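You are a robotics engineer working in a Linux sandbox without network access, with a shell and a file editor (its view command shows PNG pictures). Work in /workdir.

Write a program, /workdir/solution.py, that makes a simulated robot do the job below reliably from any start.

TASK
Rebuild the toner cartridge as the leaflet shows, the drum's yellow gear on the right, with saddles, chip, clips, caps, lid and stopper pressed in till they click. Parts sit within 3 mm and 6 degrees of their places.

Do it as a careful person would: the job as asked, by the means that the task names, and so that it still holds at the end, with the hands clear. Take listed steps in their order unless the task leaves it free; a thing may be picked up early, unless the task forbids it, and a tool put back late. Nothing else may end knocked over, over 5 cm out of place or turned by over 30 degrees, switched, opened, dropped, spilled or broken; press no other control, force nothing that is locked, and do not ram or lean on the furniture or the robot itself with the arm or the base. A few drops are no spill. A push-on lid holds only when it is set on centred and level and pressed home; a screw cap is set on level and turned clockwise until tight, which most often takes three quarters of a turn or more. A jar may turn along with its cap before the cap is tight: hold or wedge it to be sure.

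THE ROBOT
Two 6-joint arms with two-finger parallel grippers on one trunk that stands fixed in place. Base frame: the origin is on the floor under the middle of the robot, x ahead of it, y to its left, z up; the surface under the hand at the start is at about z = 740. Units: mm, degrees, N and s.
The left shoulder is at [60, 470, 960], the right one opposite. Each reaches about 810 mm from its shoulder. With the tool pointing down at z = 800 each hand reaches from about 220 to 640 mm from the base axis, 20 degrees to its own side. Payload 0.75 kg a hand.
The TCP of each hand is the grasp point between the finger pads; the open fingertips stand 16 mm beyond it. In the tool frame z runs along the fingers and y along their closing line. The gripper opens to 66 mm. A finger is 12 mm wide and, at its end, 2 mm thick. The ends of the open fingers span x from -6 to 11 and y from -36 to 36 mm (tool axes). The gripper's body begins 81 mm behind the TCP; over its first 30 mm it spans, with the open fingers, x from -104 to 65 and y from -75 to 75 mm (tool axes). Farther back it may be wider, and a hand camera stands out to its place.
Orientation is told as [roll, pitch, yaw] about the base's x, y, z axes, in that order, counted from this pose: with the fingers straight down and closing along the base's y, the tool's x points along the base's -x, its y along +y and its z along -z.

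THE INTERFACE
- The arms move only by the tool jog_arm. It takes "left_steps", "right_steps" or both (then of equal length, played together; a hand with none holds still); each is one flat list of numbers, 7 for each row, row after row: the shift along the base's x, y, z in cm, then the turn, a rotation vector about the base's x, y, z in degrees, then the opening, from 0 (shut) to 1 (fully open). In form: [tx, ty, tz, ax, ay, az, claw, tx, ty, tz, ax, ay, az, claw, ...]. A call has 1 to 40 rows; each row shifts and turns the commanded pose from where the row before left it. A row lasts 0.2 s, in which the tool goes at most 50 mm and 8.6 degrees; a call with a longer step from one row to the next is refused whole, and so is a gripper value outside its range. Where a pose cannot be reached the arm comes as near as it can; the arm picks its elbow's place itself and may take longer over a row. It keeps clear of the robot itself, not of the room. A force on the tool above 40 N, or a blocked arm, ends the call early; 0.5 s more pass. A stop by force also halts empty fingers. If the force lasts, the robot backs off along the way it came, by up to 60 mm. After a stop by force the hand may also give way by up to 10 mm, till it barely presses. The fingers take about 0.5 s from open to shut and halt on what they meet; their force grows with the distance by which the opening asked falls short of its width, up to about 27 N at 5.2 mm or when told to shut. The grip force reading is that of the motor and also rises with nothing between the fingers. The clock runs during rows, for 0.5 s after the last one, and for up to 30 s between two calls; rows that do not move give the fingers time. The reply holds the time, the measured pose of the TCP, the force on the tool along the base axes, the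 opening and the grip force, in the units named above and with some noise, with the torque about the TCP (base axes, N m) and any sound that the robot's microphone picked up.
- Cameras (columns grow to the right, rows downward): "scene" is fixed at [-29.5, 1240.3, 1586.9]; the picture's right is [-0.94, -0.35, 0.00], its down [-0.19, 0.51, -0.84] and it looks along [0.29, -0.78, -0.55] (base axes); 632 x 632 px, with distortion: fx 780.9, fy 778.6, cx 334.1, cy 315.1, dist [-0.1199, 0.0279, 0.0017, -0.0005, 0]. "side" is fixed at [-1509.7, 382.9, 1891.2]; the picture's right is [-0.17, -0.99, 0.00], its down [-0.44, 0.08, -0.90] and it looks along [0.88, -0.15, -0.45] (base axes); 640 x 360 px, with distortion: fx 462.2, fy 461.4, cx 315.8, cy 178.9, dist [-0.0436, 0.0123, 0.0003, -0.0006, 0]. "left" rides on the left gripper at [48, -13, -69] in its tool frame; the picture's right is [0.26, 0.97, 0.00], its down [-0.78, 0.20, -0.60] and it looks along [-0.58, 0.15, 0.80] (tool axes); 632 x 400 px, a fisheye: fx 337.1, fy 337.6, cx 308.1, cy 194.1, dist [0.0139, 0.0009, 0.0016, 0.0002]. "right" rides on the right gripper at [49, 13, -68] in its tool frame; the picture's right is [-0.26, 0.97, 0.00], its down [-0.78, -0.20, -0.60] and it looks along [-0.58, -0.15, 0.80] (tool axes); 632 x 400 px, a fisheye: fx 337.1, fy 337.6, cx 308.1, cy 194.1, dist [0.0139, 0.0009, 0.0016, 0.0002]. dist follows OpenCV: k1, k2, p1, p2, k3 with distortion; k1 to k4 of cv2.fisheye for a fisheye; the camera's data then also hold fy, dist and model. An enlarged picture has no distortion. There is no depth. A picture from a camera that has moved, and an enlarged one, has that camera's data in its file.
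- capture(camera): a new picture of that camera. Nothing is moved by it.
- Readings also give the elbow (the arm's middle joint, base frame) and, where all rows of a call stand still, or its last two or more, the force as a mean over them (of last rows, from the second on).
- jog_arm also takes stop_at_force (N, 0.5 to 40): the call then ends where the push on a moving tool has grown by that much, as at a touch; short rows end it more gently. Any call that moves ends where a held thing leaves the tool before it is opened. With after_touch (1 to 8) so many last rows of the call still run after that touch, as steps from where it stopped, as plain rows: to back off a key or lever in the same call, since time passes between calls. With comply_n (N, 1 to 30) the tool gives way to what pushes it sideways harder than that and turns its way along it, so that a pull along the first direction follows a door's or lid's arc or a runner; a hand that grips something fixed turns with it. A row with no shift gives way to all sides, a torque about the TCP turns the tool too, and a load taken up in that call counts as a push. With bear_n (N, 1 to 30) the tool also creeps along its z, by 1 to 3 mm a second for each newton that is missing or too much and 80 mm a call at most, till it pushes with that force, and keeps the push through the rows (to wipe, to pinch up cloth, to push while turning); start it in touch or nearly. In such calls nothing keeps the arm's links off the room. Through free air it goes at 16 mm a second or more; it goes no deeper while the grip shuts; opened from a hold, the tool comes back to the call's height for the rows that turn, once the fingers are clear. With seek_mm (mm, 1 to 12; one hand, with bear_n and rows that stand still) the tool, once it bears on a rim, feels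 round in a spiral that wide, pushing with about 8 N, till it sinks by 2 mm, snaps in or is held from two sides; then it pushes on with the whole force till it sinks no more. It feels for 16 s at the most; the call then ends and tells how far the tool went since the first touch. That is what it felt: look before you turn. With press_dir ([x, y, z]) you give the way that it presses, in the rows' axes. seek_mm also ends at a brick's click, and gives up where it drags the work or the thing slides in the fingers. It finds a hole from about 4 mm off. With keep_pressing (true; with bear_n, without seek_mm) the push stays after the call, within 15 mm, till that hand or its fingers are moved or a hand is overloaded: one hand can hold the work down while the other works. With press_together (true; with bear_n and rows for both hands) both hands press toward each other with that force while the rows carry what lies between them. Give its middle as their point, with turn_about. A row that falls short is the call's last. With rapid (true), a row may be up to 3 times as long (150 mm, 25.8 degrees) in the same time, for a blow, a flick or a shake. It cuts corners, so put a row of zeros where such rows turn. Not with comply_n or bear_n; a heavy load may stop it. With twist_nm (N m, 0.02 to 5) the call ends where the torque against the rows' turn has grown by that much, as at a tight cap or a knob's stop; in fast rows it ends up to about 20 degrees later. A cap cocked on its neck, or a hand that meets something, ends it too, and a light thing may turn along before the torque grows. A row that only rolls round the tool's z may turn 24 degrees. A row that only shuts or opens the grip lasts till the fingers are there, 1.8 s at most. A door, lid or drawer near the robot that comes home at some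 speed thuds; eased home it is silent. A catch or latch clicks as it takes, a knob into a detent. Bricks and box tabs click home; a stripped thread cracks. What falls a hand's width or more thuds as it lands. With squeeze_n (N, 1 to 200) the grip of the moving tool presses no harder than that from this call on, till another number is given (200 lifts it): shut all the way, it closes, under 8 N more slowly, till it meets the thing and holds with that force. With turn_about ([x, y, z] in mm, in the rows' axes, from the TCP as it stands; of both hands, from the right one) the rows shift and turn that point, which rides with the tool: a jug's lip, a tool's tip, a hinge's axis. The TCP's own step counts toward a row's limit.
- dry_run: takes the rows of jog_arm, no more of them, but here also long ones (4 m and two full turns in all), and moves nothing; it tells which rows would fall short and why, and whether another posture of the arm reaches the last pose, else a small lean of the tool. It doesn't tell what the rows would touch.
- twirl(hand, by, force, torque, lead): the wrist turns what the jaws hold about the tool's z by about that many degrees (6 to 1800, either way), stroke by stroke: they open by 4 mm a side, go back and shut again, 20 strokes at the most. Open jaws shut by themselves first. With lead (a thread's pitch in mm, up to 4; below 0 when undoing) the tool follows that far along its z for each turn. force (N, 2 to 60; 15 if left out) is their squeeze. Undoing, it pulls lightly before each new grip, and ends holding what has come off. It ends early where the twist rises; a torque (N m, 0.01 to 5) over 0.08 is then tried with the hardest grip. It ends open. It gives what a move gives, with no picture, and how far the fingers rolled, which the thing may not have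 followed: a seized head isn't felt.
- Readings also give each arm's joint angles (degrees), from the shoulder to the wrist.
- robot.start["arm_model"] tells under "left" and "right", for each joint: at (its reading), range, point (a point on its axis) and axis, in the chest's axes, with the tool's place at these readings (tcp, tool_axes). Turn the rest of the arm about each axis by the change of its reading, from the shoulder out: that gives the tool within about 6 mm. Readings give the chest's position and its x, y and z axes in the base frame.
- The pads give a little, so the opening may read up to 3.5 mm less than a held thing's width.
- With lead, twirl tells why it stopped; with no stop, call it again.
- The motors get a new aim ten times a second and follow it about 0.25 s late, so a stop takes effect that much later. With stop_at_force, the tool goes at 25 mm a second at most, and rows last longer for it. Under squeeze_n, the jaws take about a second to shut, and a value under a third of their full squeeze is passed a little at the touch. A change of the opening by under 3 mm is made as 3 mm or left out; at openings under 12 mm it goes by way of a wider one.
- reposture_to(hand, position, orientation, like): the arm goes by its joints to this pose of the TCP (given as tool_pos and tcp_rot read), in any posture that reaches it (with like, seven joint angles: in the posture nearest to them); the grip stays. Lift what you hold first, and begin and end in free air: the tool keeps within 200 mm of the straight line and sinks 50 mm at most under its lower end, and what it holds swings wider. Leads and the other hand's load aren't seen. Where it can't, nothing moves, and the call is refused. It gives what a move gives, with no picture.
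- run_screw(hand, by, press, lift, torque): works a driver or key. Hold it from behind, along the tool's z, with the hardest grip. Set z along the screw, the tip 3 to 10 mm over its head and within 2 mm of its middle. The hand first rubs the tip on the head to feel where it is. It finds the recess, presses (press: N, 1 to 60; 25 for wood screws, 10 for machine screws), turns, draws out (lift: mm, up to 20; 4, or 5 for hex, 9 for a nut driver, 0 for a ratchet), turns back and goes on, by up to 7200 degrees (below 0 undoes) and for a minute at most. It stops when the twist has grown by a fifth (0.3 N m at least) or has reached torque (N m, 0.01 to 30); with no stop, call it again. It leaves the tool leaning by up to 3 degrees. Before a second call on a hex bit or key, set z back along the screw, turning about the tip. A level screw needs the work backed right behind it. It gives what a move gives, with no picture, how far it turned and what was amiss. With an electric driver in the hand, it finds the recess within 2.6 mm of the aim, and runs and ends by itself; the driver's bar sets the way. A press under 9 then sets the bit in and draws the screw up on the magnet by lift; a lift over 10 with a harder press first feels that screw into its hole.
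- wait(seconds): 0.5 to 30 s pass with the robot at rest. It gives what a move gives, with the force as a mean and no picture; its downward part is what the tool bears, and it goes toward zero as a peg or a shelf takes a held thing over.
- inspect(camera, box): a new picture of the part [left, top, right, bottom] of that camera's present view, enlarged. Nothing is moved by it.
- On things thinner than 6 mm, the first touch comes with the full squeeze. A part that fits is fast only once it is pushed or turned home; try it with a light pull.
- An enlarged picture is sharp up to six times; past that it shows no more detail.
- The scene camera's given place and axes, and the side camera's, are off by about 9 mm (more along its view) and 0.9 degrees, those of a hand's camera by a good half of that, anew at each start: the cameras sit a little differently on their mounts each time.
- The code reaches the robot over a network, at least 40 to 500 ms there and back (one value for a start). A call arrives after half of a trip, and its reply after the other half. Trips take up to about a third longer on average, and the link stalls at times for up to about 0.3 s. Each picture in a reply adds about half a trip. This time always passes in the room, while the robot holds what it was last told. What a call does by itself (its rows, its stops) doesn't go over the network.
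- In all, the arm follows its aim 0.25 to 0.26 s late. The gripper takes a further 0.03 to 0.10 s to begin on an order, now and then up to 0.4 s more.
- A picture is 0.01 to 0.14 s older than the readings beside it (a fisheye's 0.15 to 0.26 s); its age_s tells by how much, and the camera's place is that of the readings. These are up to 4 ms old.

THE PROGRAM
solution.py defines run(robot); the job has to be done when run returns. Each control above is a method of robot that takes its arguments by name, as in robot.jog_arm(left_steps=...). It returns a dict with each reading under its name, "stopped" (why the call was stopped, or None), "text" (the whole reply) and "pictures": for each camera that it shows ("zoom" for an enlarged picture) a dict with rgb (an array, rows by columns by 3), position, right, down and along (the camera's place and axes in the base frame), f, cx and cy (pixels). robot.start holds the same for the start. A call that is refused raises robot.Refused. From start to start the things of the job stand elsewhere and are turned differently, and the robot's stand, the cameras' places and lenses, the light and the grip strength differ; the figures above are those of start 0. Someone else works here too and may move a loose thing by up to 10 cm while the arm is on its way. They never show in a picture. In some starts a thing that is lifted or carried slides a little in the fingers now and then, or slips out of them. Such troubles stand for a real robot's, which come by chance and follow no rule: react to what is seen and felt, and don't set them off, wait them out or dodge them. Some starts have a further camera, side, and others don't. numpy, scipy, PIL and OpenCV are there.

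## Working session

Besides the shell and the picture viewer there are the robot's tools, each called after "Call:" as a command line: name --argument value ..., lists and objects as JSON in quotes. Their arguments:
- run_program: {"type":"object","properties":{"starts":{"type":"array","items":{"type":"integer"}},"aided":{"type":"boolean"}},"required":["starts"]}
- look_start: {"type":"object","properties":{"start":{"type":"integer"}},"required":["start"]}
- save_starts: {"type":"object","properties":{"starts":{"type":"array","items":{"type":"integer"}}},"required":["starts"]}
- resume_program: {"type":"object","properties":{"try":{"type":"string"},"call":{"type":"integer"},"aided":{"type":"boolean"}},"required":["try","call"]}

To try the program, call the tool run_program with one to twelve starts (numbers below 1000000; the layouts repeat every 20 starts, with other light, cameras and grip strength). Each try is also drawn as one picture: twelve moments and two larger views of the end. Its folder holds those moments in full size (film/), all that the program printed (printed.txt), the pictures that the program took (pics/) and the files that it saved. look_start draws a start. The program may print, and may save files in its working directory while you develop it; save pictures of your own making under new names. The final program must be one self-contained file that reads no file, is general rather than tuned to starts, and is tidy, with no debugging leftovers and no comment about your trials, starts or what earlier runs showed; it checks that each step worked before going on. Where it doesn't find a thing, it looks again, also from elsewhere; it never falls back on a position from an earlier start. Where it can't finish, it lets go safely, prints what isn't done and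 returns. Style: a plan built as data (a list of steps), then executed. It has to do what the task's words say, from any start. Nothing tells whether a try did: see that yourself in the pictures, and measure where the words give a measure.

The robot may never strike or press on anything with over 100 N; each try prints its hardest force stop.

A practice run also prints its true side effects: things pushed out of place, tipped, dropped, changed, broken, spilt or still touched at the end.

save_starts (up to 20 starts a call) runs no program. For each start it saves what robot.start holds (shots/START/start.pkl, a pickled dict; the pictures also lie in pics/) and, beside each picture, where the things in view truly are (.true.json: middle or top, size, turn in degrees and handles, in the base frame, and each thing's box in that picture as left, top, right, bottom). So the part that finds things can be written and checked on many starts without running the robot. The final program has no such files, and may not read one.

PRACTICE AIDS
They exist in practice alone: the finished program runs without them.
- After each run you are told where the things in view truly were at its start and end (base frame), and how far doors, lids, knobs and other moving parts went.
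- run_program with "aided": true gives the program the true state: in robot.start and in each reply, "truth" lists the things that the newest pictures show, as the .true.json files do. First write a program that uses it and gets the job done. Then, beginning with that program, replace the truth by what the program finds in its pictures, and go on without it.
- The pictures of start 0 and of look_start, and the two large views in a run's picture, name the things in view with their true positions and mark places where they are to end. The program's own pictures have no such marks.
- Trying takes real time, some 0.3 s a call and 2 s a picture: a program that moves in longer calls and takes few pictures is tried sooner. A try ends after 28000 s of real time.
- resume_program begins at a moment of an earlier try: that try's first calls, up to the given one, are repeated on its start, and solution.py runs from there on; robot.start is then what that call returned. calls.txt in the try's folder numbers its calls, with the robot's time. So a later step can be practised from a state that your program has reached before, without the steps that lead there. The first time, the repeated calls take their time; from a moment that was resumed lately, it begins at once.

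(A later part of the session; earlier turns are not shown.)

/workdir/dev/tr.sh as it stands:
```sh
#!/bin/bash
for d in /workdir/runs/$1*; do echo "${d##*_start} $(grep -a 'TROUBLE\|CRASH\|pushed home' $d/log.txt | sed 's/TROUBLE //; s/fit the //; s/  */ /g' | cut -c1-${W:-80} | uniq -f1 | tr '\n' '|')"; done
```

Call:
run_program --starts '[119,117,138,107,92,93,94,95,96,100]'

```text
start 119: the program ran to its end; ended at 2953 s after 977 calls; force stops 0; side effects: none; picture: runs/050_start119/film.png
truly, at the start (base frame, mm): cartridge shell middle [530.0, 81.0, 763.0], turned -89.0 degrees; charge roller middle [375.0, 441.0, 762.0], turned -111.0 degrees; toner auger middle [423.0, 423.0, 763.0], turned -111.0 degrees; developer roller middle [472.0, 404.0, 763.0], turned -111.0 degrees; imaging drum middle [521.0, 386.0, 768.0], turned -111.0 degrees; drum wiper middle [362.0, -248.0, 746.0], turned -66.0 degrees; drum cover middle [601.0, -204.0, 745.0], turned -96.0 degrees; white roller saddle middle [305.0, 141.0, 746.0], turned -94.0 degrees; wiper clip middle [436.0, 85.0, 746.0], turned 160.0 degrees; bearing cap middle [397.0, 186.0, 746.0], turned 90.0 degrees; blue roller saddle middle [431.0, 222.0, 746.0], turned -97.0 degrees; wiper clip middle [345.0, -67.0, 746.0], turned 76.0 degrees; bearing cap middle [289.0, 7.0, 750.0], turned 28.0 degrees; counter chip middle [335.0, 74.0, 744.0], turned -18.0 degrees; hopper lid middle [477.0, -247.0, 750.0], turned 84.0 degrees; hopper stopper middle [351.0, -23.0, 750.0], turned -8.0 degrees
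truly, at the end (base frame, mm): cartridge shell middle [397.0, 19.0, 763.0], turned -90.0 degrees; charge roller middle [378.0, 20.0, 756.0], turned -90.0 degrees; toner auger middle [445.0, 20.0, 756.0], turned -90.0 degrees; developer roller middle [410.0, 19.0, 767.0], turned 90.0 degrees; imaging drum middle [389.0, 19.0, 772.0], turned -90.0 degrees; drum wiper middle [362.0, 19.0, 776.0], turned -90.0 degrees; drum cover middle [398.0, 20.0, 790.0], turned -90.0 degrees; wiper clip middle [358.0, 131.0, 779.0], turned 160.0 degrees; bearing cap middle [397.0, 147.0, 790.0], turned 90.0 degrees; blue roller saddle middle [379.0, -89.0, 751.0], turned 91.0 degrees; wiper clip middle [359.0, -93.0, 779.0], turned 2.0 degrees; bearing cap middle [399.0, -108.0, 790.0], turned -90.0 degrees; counter chip middle [337.0, 89.0, 755.0], turned -90.0 degrees; hopper lid middle [445.0, 20.0, 777.0], turned -90.0 degrees; hopper stopper middle [446.0, -65.0, 781.0], turned -103.0 degrees; roller rest middle [445.0, 415.0, 754.0], turned -111.0 degrees
The cartridge is rebuilt.

start 117: the program ran to its end; ended at 3190 s after 1031 calls; force stops 0; side effects: none; picture: runs/050_start117/film.png
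truly, at the start (base frame, mm): cartridge shell middle [498.0, 72.0, 763.0], turned -90.0 degrees; charge roller middle [426.0, 400.0, 762.0], turned -97.0 degrees; toner auger middle [477.0, 394.0, 763.0], turned -97.0 degrees; developer roller middle [529.0, 388.0, 763.0], turned -97.0 degrees; imaging drum middle [581.0, 382.0, 768.0], turned -97.0 degrees; drum wiper middle [371.0, -252.0, 746.0], turned -91.0 degrees; drum cover middle [636.0, -259.0, 745.0], turned -98.0 degrees; white roller saddle middle [318.0, 171.0, 746.0], turned 168.0 degrees; wiper clip middle [407.0, -47.0, 746.0], turned -172.0 degrees; bearing cap middle [295.0, 93.0, 746.0], turned -167.0 degrees; blue roller saddle middle [360.0, 77.0, 746.0], turned -126.0 degrees; wiper clip middle [404.0, 18.0, 746.0], turned -93.0 degrees; bearing cap middle [280.0, 11.0, 746.0], turned 151.0 degrees; counter chip middle [398.0, 73.0, 751.0], turned -82.0 degrees; hopper lid middle [454.0, -240.0, 750.0], turned 79.0 degrees; hopper stopper middle [323.0, -79.0, 750.0], turned -31.0 degrees
truly, at the end (base frame, mm): cartridge shell middle [393.0, 40.0, 763.0], turned -92.0 degrees; charge roller middle [374.0, 40.0, 756.0], turned -92.0 degrees; toner auger middle [441.0, 39.0, 756.0], turned 88.0 degrees; developer roller middle [406.0, 39.0, 767.0], turned -92.0 degrees; imaging drum middle [385.0, 40.0, 772.0], turned -92.0 degrees; drum wiper middle [359.0, 42.0, 776.0], turned -92.0 degrees; drum cover middle [394.0, 40.0, 790.0], turned -92.0 degrees; white roller saddle middle [377.0, 149.0, 751.0], turned -91.0 degrees; wiper clip middle [351.0, -71.0, 779.0], turned 72.0 degrees; bearing cap middle [397.0, 168.0, 790.0], turned 88.0 degrees; blue roller saddle middle [371.0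, -67.0, 751.0], turned 88.0 degrees; wiper clip middle [357.0, 153.0, 779.0], turned 179.0 degrees; bearing cap middle [390.0, -87.0, 790.0], turned -92.0 degrees; counter chip middle [335.0, 112.0, 755.0], turned 87.0 degrees; hopper lid middle [441.0, 39.0, 777.0], turned -92.0 degrees; hopper stopper middle [438.0, -46.0, 781.0], turned -62.0 degrees
The cartridge is rebuilt.

start 138: the program ran to its end; ended at 3627 s after 1035 calls; force stops 0; side effects: none; picture: runs/050_start138/film.png
truly, at the start (base frame, mm): cartridge shell middle [578.0, -10.0, 763.0], turned 97.0 degrees; charge roller middle [413.0, 284.0, 762.0], turned -69.0 degrees; toner auger middle [461.0, 303.0, 763.0], turned -69.0 degrees; developer roller middle [510.0, 321.0, 763.0], turned -69.0 degrees; imaging drum middle [585.0, 409.0, 756.0], turned 92.0 degrees; drum wiper middle [421.0, -351.0, 746.0], turned -106.0 degrees; drum cover middle [626.0, -325.0, 745.0], turned -97.0 degrees; white roller saddle middle [330.0, 134.0, 746.0], turned 129.0 degrees; wiper clip middle [333.0, -100.0, 746.0], turned -159.0 degrees; bearing cap middle [357.0, 75.0, 746.0], turned 171.0 degrees; blue roller saddle middle [469.0, 127.0, 746.0], turned -118.0 degrees; wiper clip middle [431.0, -134.0, 746.0], turned 37.0 degrees; bearing cap middle [384.0, 3.0, 746.0], turned -75.0 degrees; counter chip middle [443.0, -80.0, 744.0], turned 52.0 degrees; hopper lid middle [505.0, -317.0, 750.0], turned -89.0 degrees; hopper stopper middle [324.0, -189.0, 750.0], turned -30.0 degrees
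truly, at the end (base frame, mm): cartridge shell middle [415.0, -29.0, 763.0], turned -91.0 degrees; charge roller middle [397.0, -28.0, 756.0], turned 89.0 degrees; toner auger middle [464.0, -30.0, 756.0], turned 89.0 degrees; developer roller middle [429.0, -30.0, 767.0], turned 89.0 degrees; imaging drum middle [408.0, -29.0, 772.0], turned -91.0 degrees; drum wiper middle [381.0, -28.0, 776.0], turned -91.0 degrees; drum cover middle [417.0, -28.0, 790.0], turned -91.0 degrees; wiper clip middle [376.0, -140.0, 779.0], turned 88.0 degrees; bearing cap middle [418.0, 99.0, 790.0], turned 90.0 degrees; blue roller saddle middle [396.0, -137.0, 751.0], turned 89.0 degrees; wiper clip middle [378.0, 84.0, 779.0], turned -53.0 degrees; bearing cap middle [415.0, -156.0, 790.0], turned -91.0 degrees; counter chip middle [357.0, 42.0, 755.0], turned 88.0 degrees; hopper lid middle [464.0, -29.0, 777.0], turned -91.0 degrees; hopper stopper middle [463.0, -114.0, 781.0], turned -121.0 degrees; roller rest middle [487.0, 313.0, 754.0], turned -70.0 degrees
The cartridge is rebuilt.

start 107: the program ran to its end; ended at 3147 s after 965 calls; force stops 0; side effects: none; picture: runs/050_start107/film.png
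truly, at the start (base frame, mm): cartridge shell middle [494.0, 40.0, 763.0], turned -90.0 degrees; charge roller middle [378.0, 335.0, 762.0], turned -76.0 degrees; toner auger middle [429.0, 348.0, 763.0], turned -76.0 degrees; developer roller middle [479.0, 360.0, 763.0], turned -76.0 degrees; imaging drum middle [646.0, 413.0, 752.0], turned -76.0 degrees; drum wiper middle [629.0, -275.0, 746.0], turned -101.0 degrees; drum cover middle [513.0, -287.0, 745.0], turned -95.0 degrees; white roller saddle middle [268.0, 106.0, 746.0], turned 26.0 degrees; wiper clip middle [383.0, -22.0, 746.0], turned 160.0 degrees; bearing cap middle [317.0, 53.0, 746.0], turned 54.0 degrees; blue roller saddle middle [338.0, 144.0, 746.0], turned 51.0 degrees; wiper clip middle [329.0, -34.0, 746.0], turned -36.0 degrees; bearing cap middle [382.0, -77.0, 746.0], turned 106.0 degrees; counter chip middle [386.0, 140.0, 744.0], turned 94.0 degrees; hopper lid middle [417.0, -246.0, 750.0], turned 83.0 degrees; hopper stopper middle [331.0, -164.0, 750.0], turned -88.0 degrees
truly, at the end (base frame, mm): cartridge shell middle [389.0, 30.0, 763.0], turned -89.0 degrees; charge roller middle [370.0, 30.0, 756.0], turned -89.0 degrees; toner auger middle [438.0, 31.0, 756.0], turned 91.0 degrees; developer roller middle [402.0, 30.0, 767.0], turned -89.0 degrees; imaging drum middle [382.0, 30.0, 772.0], turned -89.0 degrees; drum wiper middle [355.0, 30.0, 776.0], turned -89.0 degrees; drum cover middle [390.0, 31.0, 790.0], turned 91.0 degrees; wiper clip middle [349.0, 142.0, 779.0], turned 157.0 degrees; bearing cap middle [388.0, 158.0, 790.0], turned -89.0 degrees; blue roller saddle middle [372.0, -78.0, 751.0], turned 91.0 degrees; wiper clip middle [352.0, -82.0, 779.0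], turned -104.0 degrees; bearing cap middle [391.0, -97.0, 790.0], turned -89.0 degrees; counter chip middle [329.0, 100.0, 755.0], turned -89.0 degrees; hopper lid middle [437.0, 31.0, 777.0], turned -89.0 degrees; hopper stopper middle [438.0, -54.0, 781.0], turned 175.0 degrees; roller rest middle [455.0, 354.0, 754.0], turned -76.0 degrees
The cartridge is rebuilt.

start 92: the program ran to its end; ended at 3615 s after 1021 calls; force stops 0; side effects: none; picture: runs/050_start92/film.png
truly, at the start (base frame, mm): cartridge shell middle [520.0, -69.0, 763.0], turned -80.0 degrees; charge roller middle [329.0, 313.0, 762.0], turned -109.0 degrees; toner auger middle [378.0, 296.0, 763.0], turned -109.0 degrees; developer roller middle [427.0, 279.0, 763.0], turned -109.0 degrees; imaging drum middle [547.0, 282.0, 752.0], turned -99.0 degrees; drum wiper middle [380.0, -413.0, 746.0], turned -79.0 degrees; drum cover middle [581.0, -451.0, 745.0], turned -116.0 degrees; white roller saddle middle [390.0, 126.0, 746.0], turned 118.0 degrees; wiper clip middle [343.0, -17.0, 746.0], turned -164.0 degrees; bearing cap middle [330.0, 36.0, 746.0], turned -71.0 degrees; blue roller saddle middle [431.0, 97.0, 746.0], turned -98.0 degrees; wiper clip middle [392.0, -169.0, 746.0], turned -92.0 degrees; bearing cap middle [403.0, -54.0, 746.0], turned -175.0 degrees; counter chip middle [313.0, -93.0, 744.0], turned 137.0 degrees; hopper lid middle [458.0, -372.0, 750.0], turned -90.0 degrees; hopper stopper middle [310.0, -223.0, 750.0], turned -88.0 degrees
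truly, at the end (base frame, mm): cartridge shell middle [403.0, -7.0, 763.0], turned -91.0 degrees; charge roller middle [384.0, -7.0, 756.0], turned 89.0 degrees; toner auger middle [451.0, -8.0, 756.0], turned 89.0 degrees; developer roller middle [416.0, -8.0, 767.0], turned 89.0 degrees; imaging drum middle [395.0, -7.0, 772.0], turned -91.0 degrees; drum wiper middle [369.0, -6.0, 776.0], turned -91.0 degrees; drum cover middle [404.0, -7.0, 790.0], turned 89.0 degrees; white roller saddle middle [386.0, 101.0, 751.0], turned -91.0 degrees; wiper clip middle [362.0, -118.0, 779.0], turned 130.0 degrees; bearing cap middle [406.0, 121.0, 790.0], turned 89.0 degrees; blue roller saddle middle [382.0, -114.0, 751.0], turned 88.0 degrees; wiper clip middle [366.0, 106.0, 779.0], turned -95.0 degrees; bearing cap middle [401.0, -134.0, 790.0], turned -91.0 degrees; counter chip middle [344.0, 64.0, 755.0], turned 89.0 degrees; hopper lid middle [451.0, -8.0, 777.0], turned -91.0 degrees; hopper stopper middle [450.0, -93.0, 781.0], turned -172.0 degrees
The cartridge is rebuilt.

start 93: the program ran to its end; ended at 3057 s after 960 calls; force stops 0; side effects: none; picture: runs/050_start93/film.png
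truly, at the start (base frame, mm): cartridge shell middle [501.0, -24.0, 763.0], turned -91.0 degrees; charge roller middle [453.0, 276.0, 762.0], turned -85.0 degrees; toner auger middle [505.0, 281.0, 763.0], turned -85.0 degrees; developer roller middle [557.0, 285.0, 763.0], turned -85.0 degrees; imaging drum middle [609.0, 290.0, 768.0], turned -85.0 degrees; drum wiper middle [380.0, -372.0, 746.0], turned 78.0 degrees; drum cover middle [618.0, -240.0, 745.0], turned -88.0 degrees; white roller saddle middle [283.0, 87.0, 746.0], turned 4.0 degrees; wiper clip middle [382.0, -100.0, 746.0], turned -101.0 degrees; bearing cap middle [323.0, 128.0, 746.0], turned 93.0 degrees; blue roller saddle middle [427.0, 135.0, 746.0], turned -101.0 degrees; wiper clip middle [390.0, -196.0, 746.0], turned -16.0 degrees; bearing cap middle [306.0, -41.0, 746.0], turned -128.0 degrees; counter chip middle [393.0, 33.0, 744.0], turned 166.0 degrees; hopper lid middle [463.0, -343.0, 750.0], turned -90.0 degrees; hopper stopper middle [353.0, -195.0, 750.0], turned 95.0 degrees
truly, at the end (base frame, mm): cartridge shell middle [398.0, -7.0, 763.0], turned -89.0 degrees; charge roller middle [379.0, -6.0, 756.0], turned 91.0 degrees; toner auger middle [447.0, -6.0, 756.0], turned 91.0 degrees; developer roller middle [412.0, -7.0, 767.0], turned 91.0 degrees; imaging drum middle [390.0, -7.0, 772.0], turned -89.0 degrees; drum wiper middle [364.0, -8.0, 776.0], turned -89.0 degrees; drum cover middle [400.0, -6.0, 791.0], turned -89.0 degrees; white roller saddle middle [377.0, 101.0, 751.0], turned -89.0 degrees; wiper clip middle [362.0, -119.0, 779.0], turned -178.0 degrees; bearing cap middle [402.0, -134.0, 791.0], turned 91.0 degrees; blue roller saddle middle [382.0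, -115.0, 751.0], turned 91.0 degrees; wiper clip middle [357.0, 105.0, 779.0], turned 140.0 degrees; bearing cap middle [397.0, 121.0, 790.0], turned -88.0 degrees; counter chip middle [337.0, 62.0, 755.0], turned 91.0 degrees; hopper lid middle [447.0, -6.0, 777.0], turned -89.0 degrees; hopper stopper middle [448.0, -91.0, 781.0], turned 1.0 degrees
The cartridge is rebuilt.

start 94: the program ran to its end; ended at 2839 s after 879 calls; force stops 0; side effects: none; picture: runs/050_start94/film.png
truly, at the start (base frame, mm): cartridge shell middle [559.0, 19.0, 763.0], turned -70.0 degrees; charge roller middle [493.0, 311.0, 762.0], turned -74.0 degrees; toner auger middle [543.0, 325.0, 763.0], turned -74.0 degrees; developer roller middle [593.0, 339.0, 763.0], turned -74.0 degrees; imaging drum middle [643.0, 353.0, 768.0], turned -74.0 degrees; drum wiper middle [425.0, -326.0, 746.0], turned -88.0 degrees; drum cover middle [629.0, -349.0, 745.0], turned -97.0 degrees; white roller saddle middle [421.0, 148.0, 747.0], turned -99.0 degrees; wiper clip middle [409.0, 20.0, 746.0], turned -57.0 degrees; bearing cap middle [345.0, 23.0, 746.0], turned 125.0 degrees; blue roller saddle middle [390.0, 105.0, 746.0], turned -43.0 degrees; wiper clip middle [400.0, -145.0, 746.0], turned 7.0 degrees; bearing cap middle [333.0, -159.0, 746.0], turned 111.0 degrees; counter chip middle [402.0, -25.0, 751.0], turned -77.0 degrees; hopper lid middle [509.0, -358.0, 750.0], turned 76.0 degrees; hopper stopper middle [357.0, -290.0, 750.0], turned 24.0 degrees
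truly, at the end (base frame, mm): cartridge shell middle [409.0, 4.0, 763.0], turned -89.0 degrees; charge roller middle [390.0, 3.0, 756.0], turned 91.0 degrees; toner auger middle [457.0, 6.0, 756.0], turned 91.0 degrees; developer roller middle [422.0, 5.0, 767.0], turned -89.0 degrees; imaging drum middle [401.0, 4.0, 772.0], turned -89.0 degrees; drum wiper middle [374.0, 3.0, 776.0], turned -89.0 degrees; drum cover middle [410.0, 5.0, 790.0], turned -88.0 degrees; white roller saddle middle [388.0, 111.0, 751.0], turned 92.0 degrees; wiper clip middle [373.0, -109.0, 779.0], turned -113.0 degrees; bearing cap middle [413.0, -123.0, 790.0], turned -89.0 degrees; blue roller saddle middle [393.0, -104.0, 751.0], turned 91.0 degrees; wiper clip middle [368.0, 115.0, 779.0], turned -58.0 degrees; bearing cap middle [407.0, 131.0, 790.0], turned -89.0 degrees; counter chip middle [348.0, 72.0, 755.0], turned 91.0 degrees; hopper lid middle [457.0, 5.0, 777.0], turned -89.0 degrees; hopper stopper middle [459.0, -80.0, 781.0], turned 167.0 degrees
The cartridge is rebuilt.

start 95: the program ran to its end; ended at 2898 s after 926 calls; force stops 0; side effects: none; picture: runs/050_start95/film.png
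truly, at the start (base frame, mm): cartridge shell middle [532.0, 31.0, 763.0], turned -78.0 degrees; charge roller middle [398.0, 347.0, 762.0], turned -88.0 degrees; toner auger middle [450.0, 348.0, 763.0], turned -88.0 degrees; developer roller middle [502.0, 350.0, 763.0], turned -88.0 degrees; imaging drum middle [554.0, 351.0, 768.0], turned -88.0 degrees; drum wiper middle [401.0, -198.0, 746.0], turned 88.0 degrees; drum cover middle [614.0, -370.0, 745.0], turned 91.0 degrees; white roller saddle middle [382.0, 150.0, 746.0], turned -145.0 degrees; wiper clip middle [312.0, -38.0, 746.0], turned -30.0 degrees; bearing cap middle [329.0, 123.0, 746.0], turned 24.0 degrees; blue roller saddle middle [395.0, 102.0, 747.0], turned -71.0 degrees; wiper clip middle [358.0, -211.0, 746.0], turned -165.0 degrees; bearing cap middle [321.0, 40.0, 746.0], turned -20.0 degrees; counter chip middle [393.0, 34.0, 744.0], turned -5.0 degrees; hopper lid middle [460.0, -260.0, 750.0], turned -90.0 degrees; hopper stopper middle [289.0, -103.0, 750.0], turned -9.0 degrees
truly, at the end (base frame, mm): cartridge shell middle [398.0, 20.0, 763.0], turned -89.0 degrees; charge roller middle [379.0, 20.0, 756.0], turned 91.0 degrees; toner auger middle [446.0, 21.0, 756.0], turned 91.0 degrees; developer roller middle [411.0, 20.0, 767.0], turned 91.0 degrees; imaging drum middle [390.0, 20.0, 772.0], turned -89.0 degrees; drum wiper middle [363.0, 19.0, 776.0], turned -89.0 degrees; drum cover middle [399.0, 21.0, 790.0], turned 91.0 degrees; wiper clip middle [361.0, -92.0, 779.0], turned -104.0 degrees; bearing cap middle [396.0, 148.0, 790.0], turned -89.0 degrees; blue roller saddle middle [381.0, -88.0, 751.0], turned 91.0 degrees; wiper clip middle [357.0, 131.0, 779.0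], turned 20.0 degrees; bearing cap middle [401.0, -107.0, 790.0], turned 91.0 degrees; counter chip middle [337.0, 89.0, 755.0], turned -89.0 degrees; hopper lid middle [446.0, 21.0, 777.0], turned -89.0 degrees; hopper stopper middle [448.0, -64.0, 781.0], turned -13.0 degrees; roller rest middle [481.0, 349.0, 754.0], turned -89.0 degrees
The cartridge is rebuilt.

start 96: the program ran to its end; ended at 3294 s after 917 calls; force stops 0; side effects: none; picture: runs/050_start96/film.png
truly, at the start (base frame, mm): cartridge shell middle [452.0, 20.0, 763.0], turned -91.0 degrees; charge roller middle [311.0, 276.0, 762.0], turned -71.0 degrees; toner auger middle [360.0, 292.0, 763.0], turned -71.0 degrees; developer roller middle [409.0, 309.0, 763.0], turned -71.0 degrees; imaging drum middle [459.0, 326.0, 768.0], turned -71.0 degrees; drum wiper middle [341.0, -396.0, 746.0], turned 29.0 degrees; drum cover middle [503.0, -319.0, 745.0], turned -90.0 degrees; white roller saddle middle [307.0, 115.0, 746.0], turned 85.0 degrees; wiper clip middle [423.0, -207.0, 746.0], turned 97.0 degrees; bearing cap middle [318.0, -42.0, 746.0], turned 168.0 degrees; blue roller saddle middle [332.0, 46.0, 746.0], turned -117.0 degrees; wiper clip middle [345.0, -162.0, 746.0], turned 109.0 degrees; bearing cap middle [258.0, -92.0, 750.0], turned -28.0 degrees; counter chip middle [262.0, -16.0, 744.0], turned 178.0 degrees; hopper lid middle [574.0, -284.0, 750.0], turned 87.0 degrees; hopper stopper middle [336.0, -242.0, 750.0], turned -112.0 degrees
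truly, at the end (base frame, mm): cartridge shell middle [403.0, -1.0, 763.0], turned -89.0 degrees; charge roller middle [384.0, 0.0, 756.0], turned 91.0 degrees; toner auger middle [452.0, 1.0, 756.0], turned 91.0 degrees; developer roller middle [416.0, -1.0, 767.0], turned 91.0 degrees; imaging drum middle [396.0, 0.0, 772.0], turned -89.0 degrees; drum wiper middle [369.0, -1.0, 776.0], turned -89.0 degrees; drum cover middle [405.0, 0.0, 790.0], turned 91.0 degrees; white roller saddle middle [383.0, 107.0, 751.0], turned -89.0 degrees; wiper clip middle [366.0, -113.0, 779.0], turned 31.0 degrees; bearing cap middle [402.0, 127.0, 790.0], turned 91.0 degrees; blue roller saddle middle [386.0, -109.0, 751.0], turned 90.0 degrees; wiper clip middle [363.0, 111.0, 779.0], turned -108.0 degrees; bearing cap middle [406.0, -128.0, 790.0], turned 91.0 degrees; counter chip middle [343.0, 69.0, 755.0], turned -89.0 degrees; hopper lid middle [452.0, 0.0, 777.0], turned -89.0 degrees; hopper stopper middle [453.0, -85.0, 781.0], turned 125.0 degrees
The cartridge is rebuilt.

start 100: the program ran to its end; ended at 3150 s after 1017 calls; force stops 0; side effects: none; picture: runs/050_start100/film.png
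truly, at the start (base frame, mm): cartridge shell middle [531.0, 76.0, 763.0], turned -92.0 degrees; charge roller middle [326.0, 401.0, 762.0], turned -108.0 degrees; toner auger middle [376.0, 385.0, 763.0], turned -108.0 degrees; developer roller middle [425.0, 369.0, 763.0], turned -108.0 degrees; imaging drum middle [577.0, 350.0, 752.0], turned 63.0 degrees; drum wiper middle [333.0, -227.0, 746.0], turned 117.0 degrees; drum cover middle [602.0, -261.0, 745.0], turned 90.0 degrees; white roller saddle middle [334.0, 178.0, 746.0], turned -5.0 degrees; wiper clip middle [405.0, 7.0, 746.0], turned -111.0 degrees; bearing cap middle [306.0, 88.0, 746.0], turned 177.0 degrees; blue roller saddle middle [407.0, 72.0, 746.0], turned -115.0 degrees; wiper clip middle [271.0, -43.0, 746.0], turned -70.0 degrees; bearing cap middle [294.0, 14.0, 746.0], turned -168.0 degrees; counter chip middle [406.0, 145.0, 744.0], turned 63.0 degrees; hopper lid middle [494.0, -241.0, 750.0], turned -86.0 degrees; hopper stopper middle [363.0, 7.0, 750.0], turned 155.0 degrees
truly, at the end (base frame, mm): cartridge shell middle [402.0, 31.0, 763.0], turned -90.0 degrees; charge roller middle [383.0, 31.0, 756.0], turned -90.0 degrees; toner auger middle [450.0, 31.0, 756.0], turned -89.0 degrees; developer roller middle [416.0, 31.0, 767.0], turned 90.0 degrees; imaging drum middle [395.0, 31.0, 772.0], turned -90.0 degrees; drum wiper middle [368.0, 31.0, 776.0], turned -90.0 degrees; drum cover middle [403.0, 32.0, 790.0], turned 90.0 degrees; wiper clip middle [364.0, -81.0, 779.0], turned -2.0 degrees; bearing cap middle [402.0, 159.0, 790.0], turned 91.0 degrees; blue roller saddle middle [384.0, -77.0, 751.0], turned 90.0 degrees; wiper clip middle [362.0, 143.0, 779.0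], turned -151.0 degrees; bearing cap middle [404.0, -96.0, 790.0], turned -90.0 degrees; counter chip middle [342.0, 101.0, 755.0], turned 91.0 degrees; hopper lid middle [450.0, 31.0, 777.0], turned -89.0 degrees; hopper stopper middle [451.0, -54.0, 781.0], turned 149.0 degrees; roller rest middle [400.0, 377.0, 754.0], turned -108.0 degrees
The cartridge is rebuilt.
```

```bash
cd /workdir; W=110 dev/tr.sh 050; cp -r dev/src dev/src_v9; for d in runs/050*; do grep -a cpu $d/log.txt; done; python3 dev/presses.py 050 | tail -30
```

```text
100 
107 [386] blue saddle: the blue saddle is not where it was|
117 [384] pushed home white saddle True [0.56 0.17 0.54]|
119 
138 
92 [172] chip: the blue saddle is not where it was|[358] chip: the fingers missed the chip|
93 [766] cap: the cap sits askew in the fingers|
94 
95 
96 [240] white saddle: the white saddle is not where it was|[780] clip: the fingers met something beside the clip|
[1017] cpu 254.41
[965] cpu 235.75
[1031] cpu 261.57
[977] cpu 235.52
[1035] cpu 246.03
[1021] cpu 267.05
[960] cpu 257.09
[879] cpu 216.99
[926] cpu 228.97
[917] cpu 256.43
   no click blue saddle 050/138[465] [0.27 1.03] 4.1 4.6 4.5
blue saddle 10 xy [-0.19 -0.01] [0.23 0.15] down [1.2 2.  3.7] 4:[1.  1.3 1.4] 8:[1.  1.2 1.3] 12:[0.7 0.9 1.1] 16:[-0.2  0.1  0.3]
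   no click cap 050/138[842] [1.02 2.06] 6.62 6.7 6.8
cap 20 xy [-0.07  0.01] [0.48 0.44] down [3.4 4.4 6.8] 4:[1.4 3.7 6.7] 8:[0.2 0.9 1.2] 12:[-0.1  0.1  0.1]
   no click chip 050/138[361] [-0.42  0.52] 10.78 9.0 6.9
chip 10 xy [-0.16 -0.01] [0.54 0.22] down [6.4 7.3 8.5] 4:[6.2 6.3 6.9] 8:[4.3 4.6 5.6] 12:[-0.2  0.5  4. ] 16:[-0. -0. -0.]
clip 20 xy [0.08 0.27] [0.3  0.25] down [4.8 6.7 8.5] 4:[3.2 4.9 5.9] 8:[1.3 2.1 2.5] 12:[0.6 1.2 1.3] 16:[0.1 0.2 0.3]
lid 10 xy [-0.19  0.74] [0.66 0.57] down [1.7 3.4 5.4] 4:[1.6 2.2 2.6] 8:[1.2 1.4 1.5] 12:[1.1 1.3 1.4] 16:[1.  1.2 1.3]
   no click stopper 050/117[727] [-1.23  1.45] 5.86 6.0 5.9
stopper 10 xy [-0.33  0.44] [0.55 0.47] down [1.7 3.8 5.5] 4:[1.5 1.9 2.3] 8:[1.2 1.4 1.6] 12:[1.2 1.2 1.4] 16:[1.  1.3 1.5]
   no click white saddle 050/117[357] [0.28 0.51] 2.34 2.0 1.9 1.8 1.7 1.7 1.5
white saddle 9 xy [ 0.05 -0.14] [0.49 0.4 ] down [1.2 3.3 5.1] 4:[1.1 1.3 1.4] 8:[0.9 1.1 1.1] 12:[0.7 1.  1.1] 16:[-0.3 -0.1 -0.1]
```

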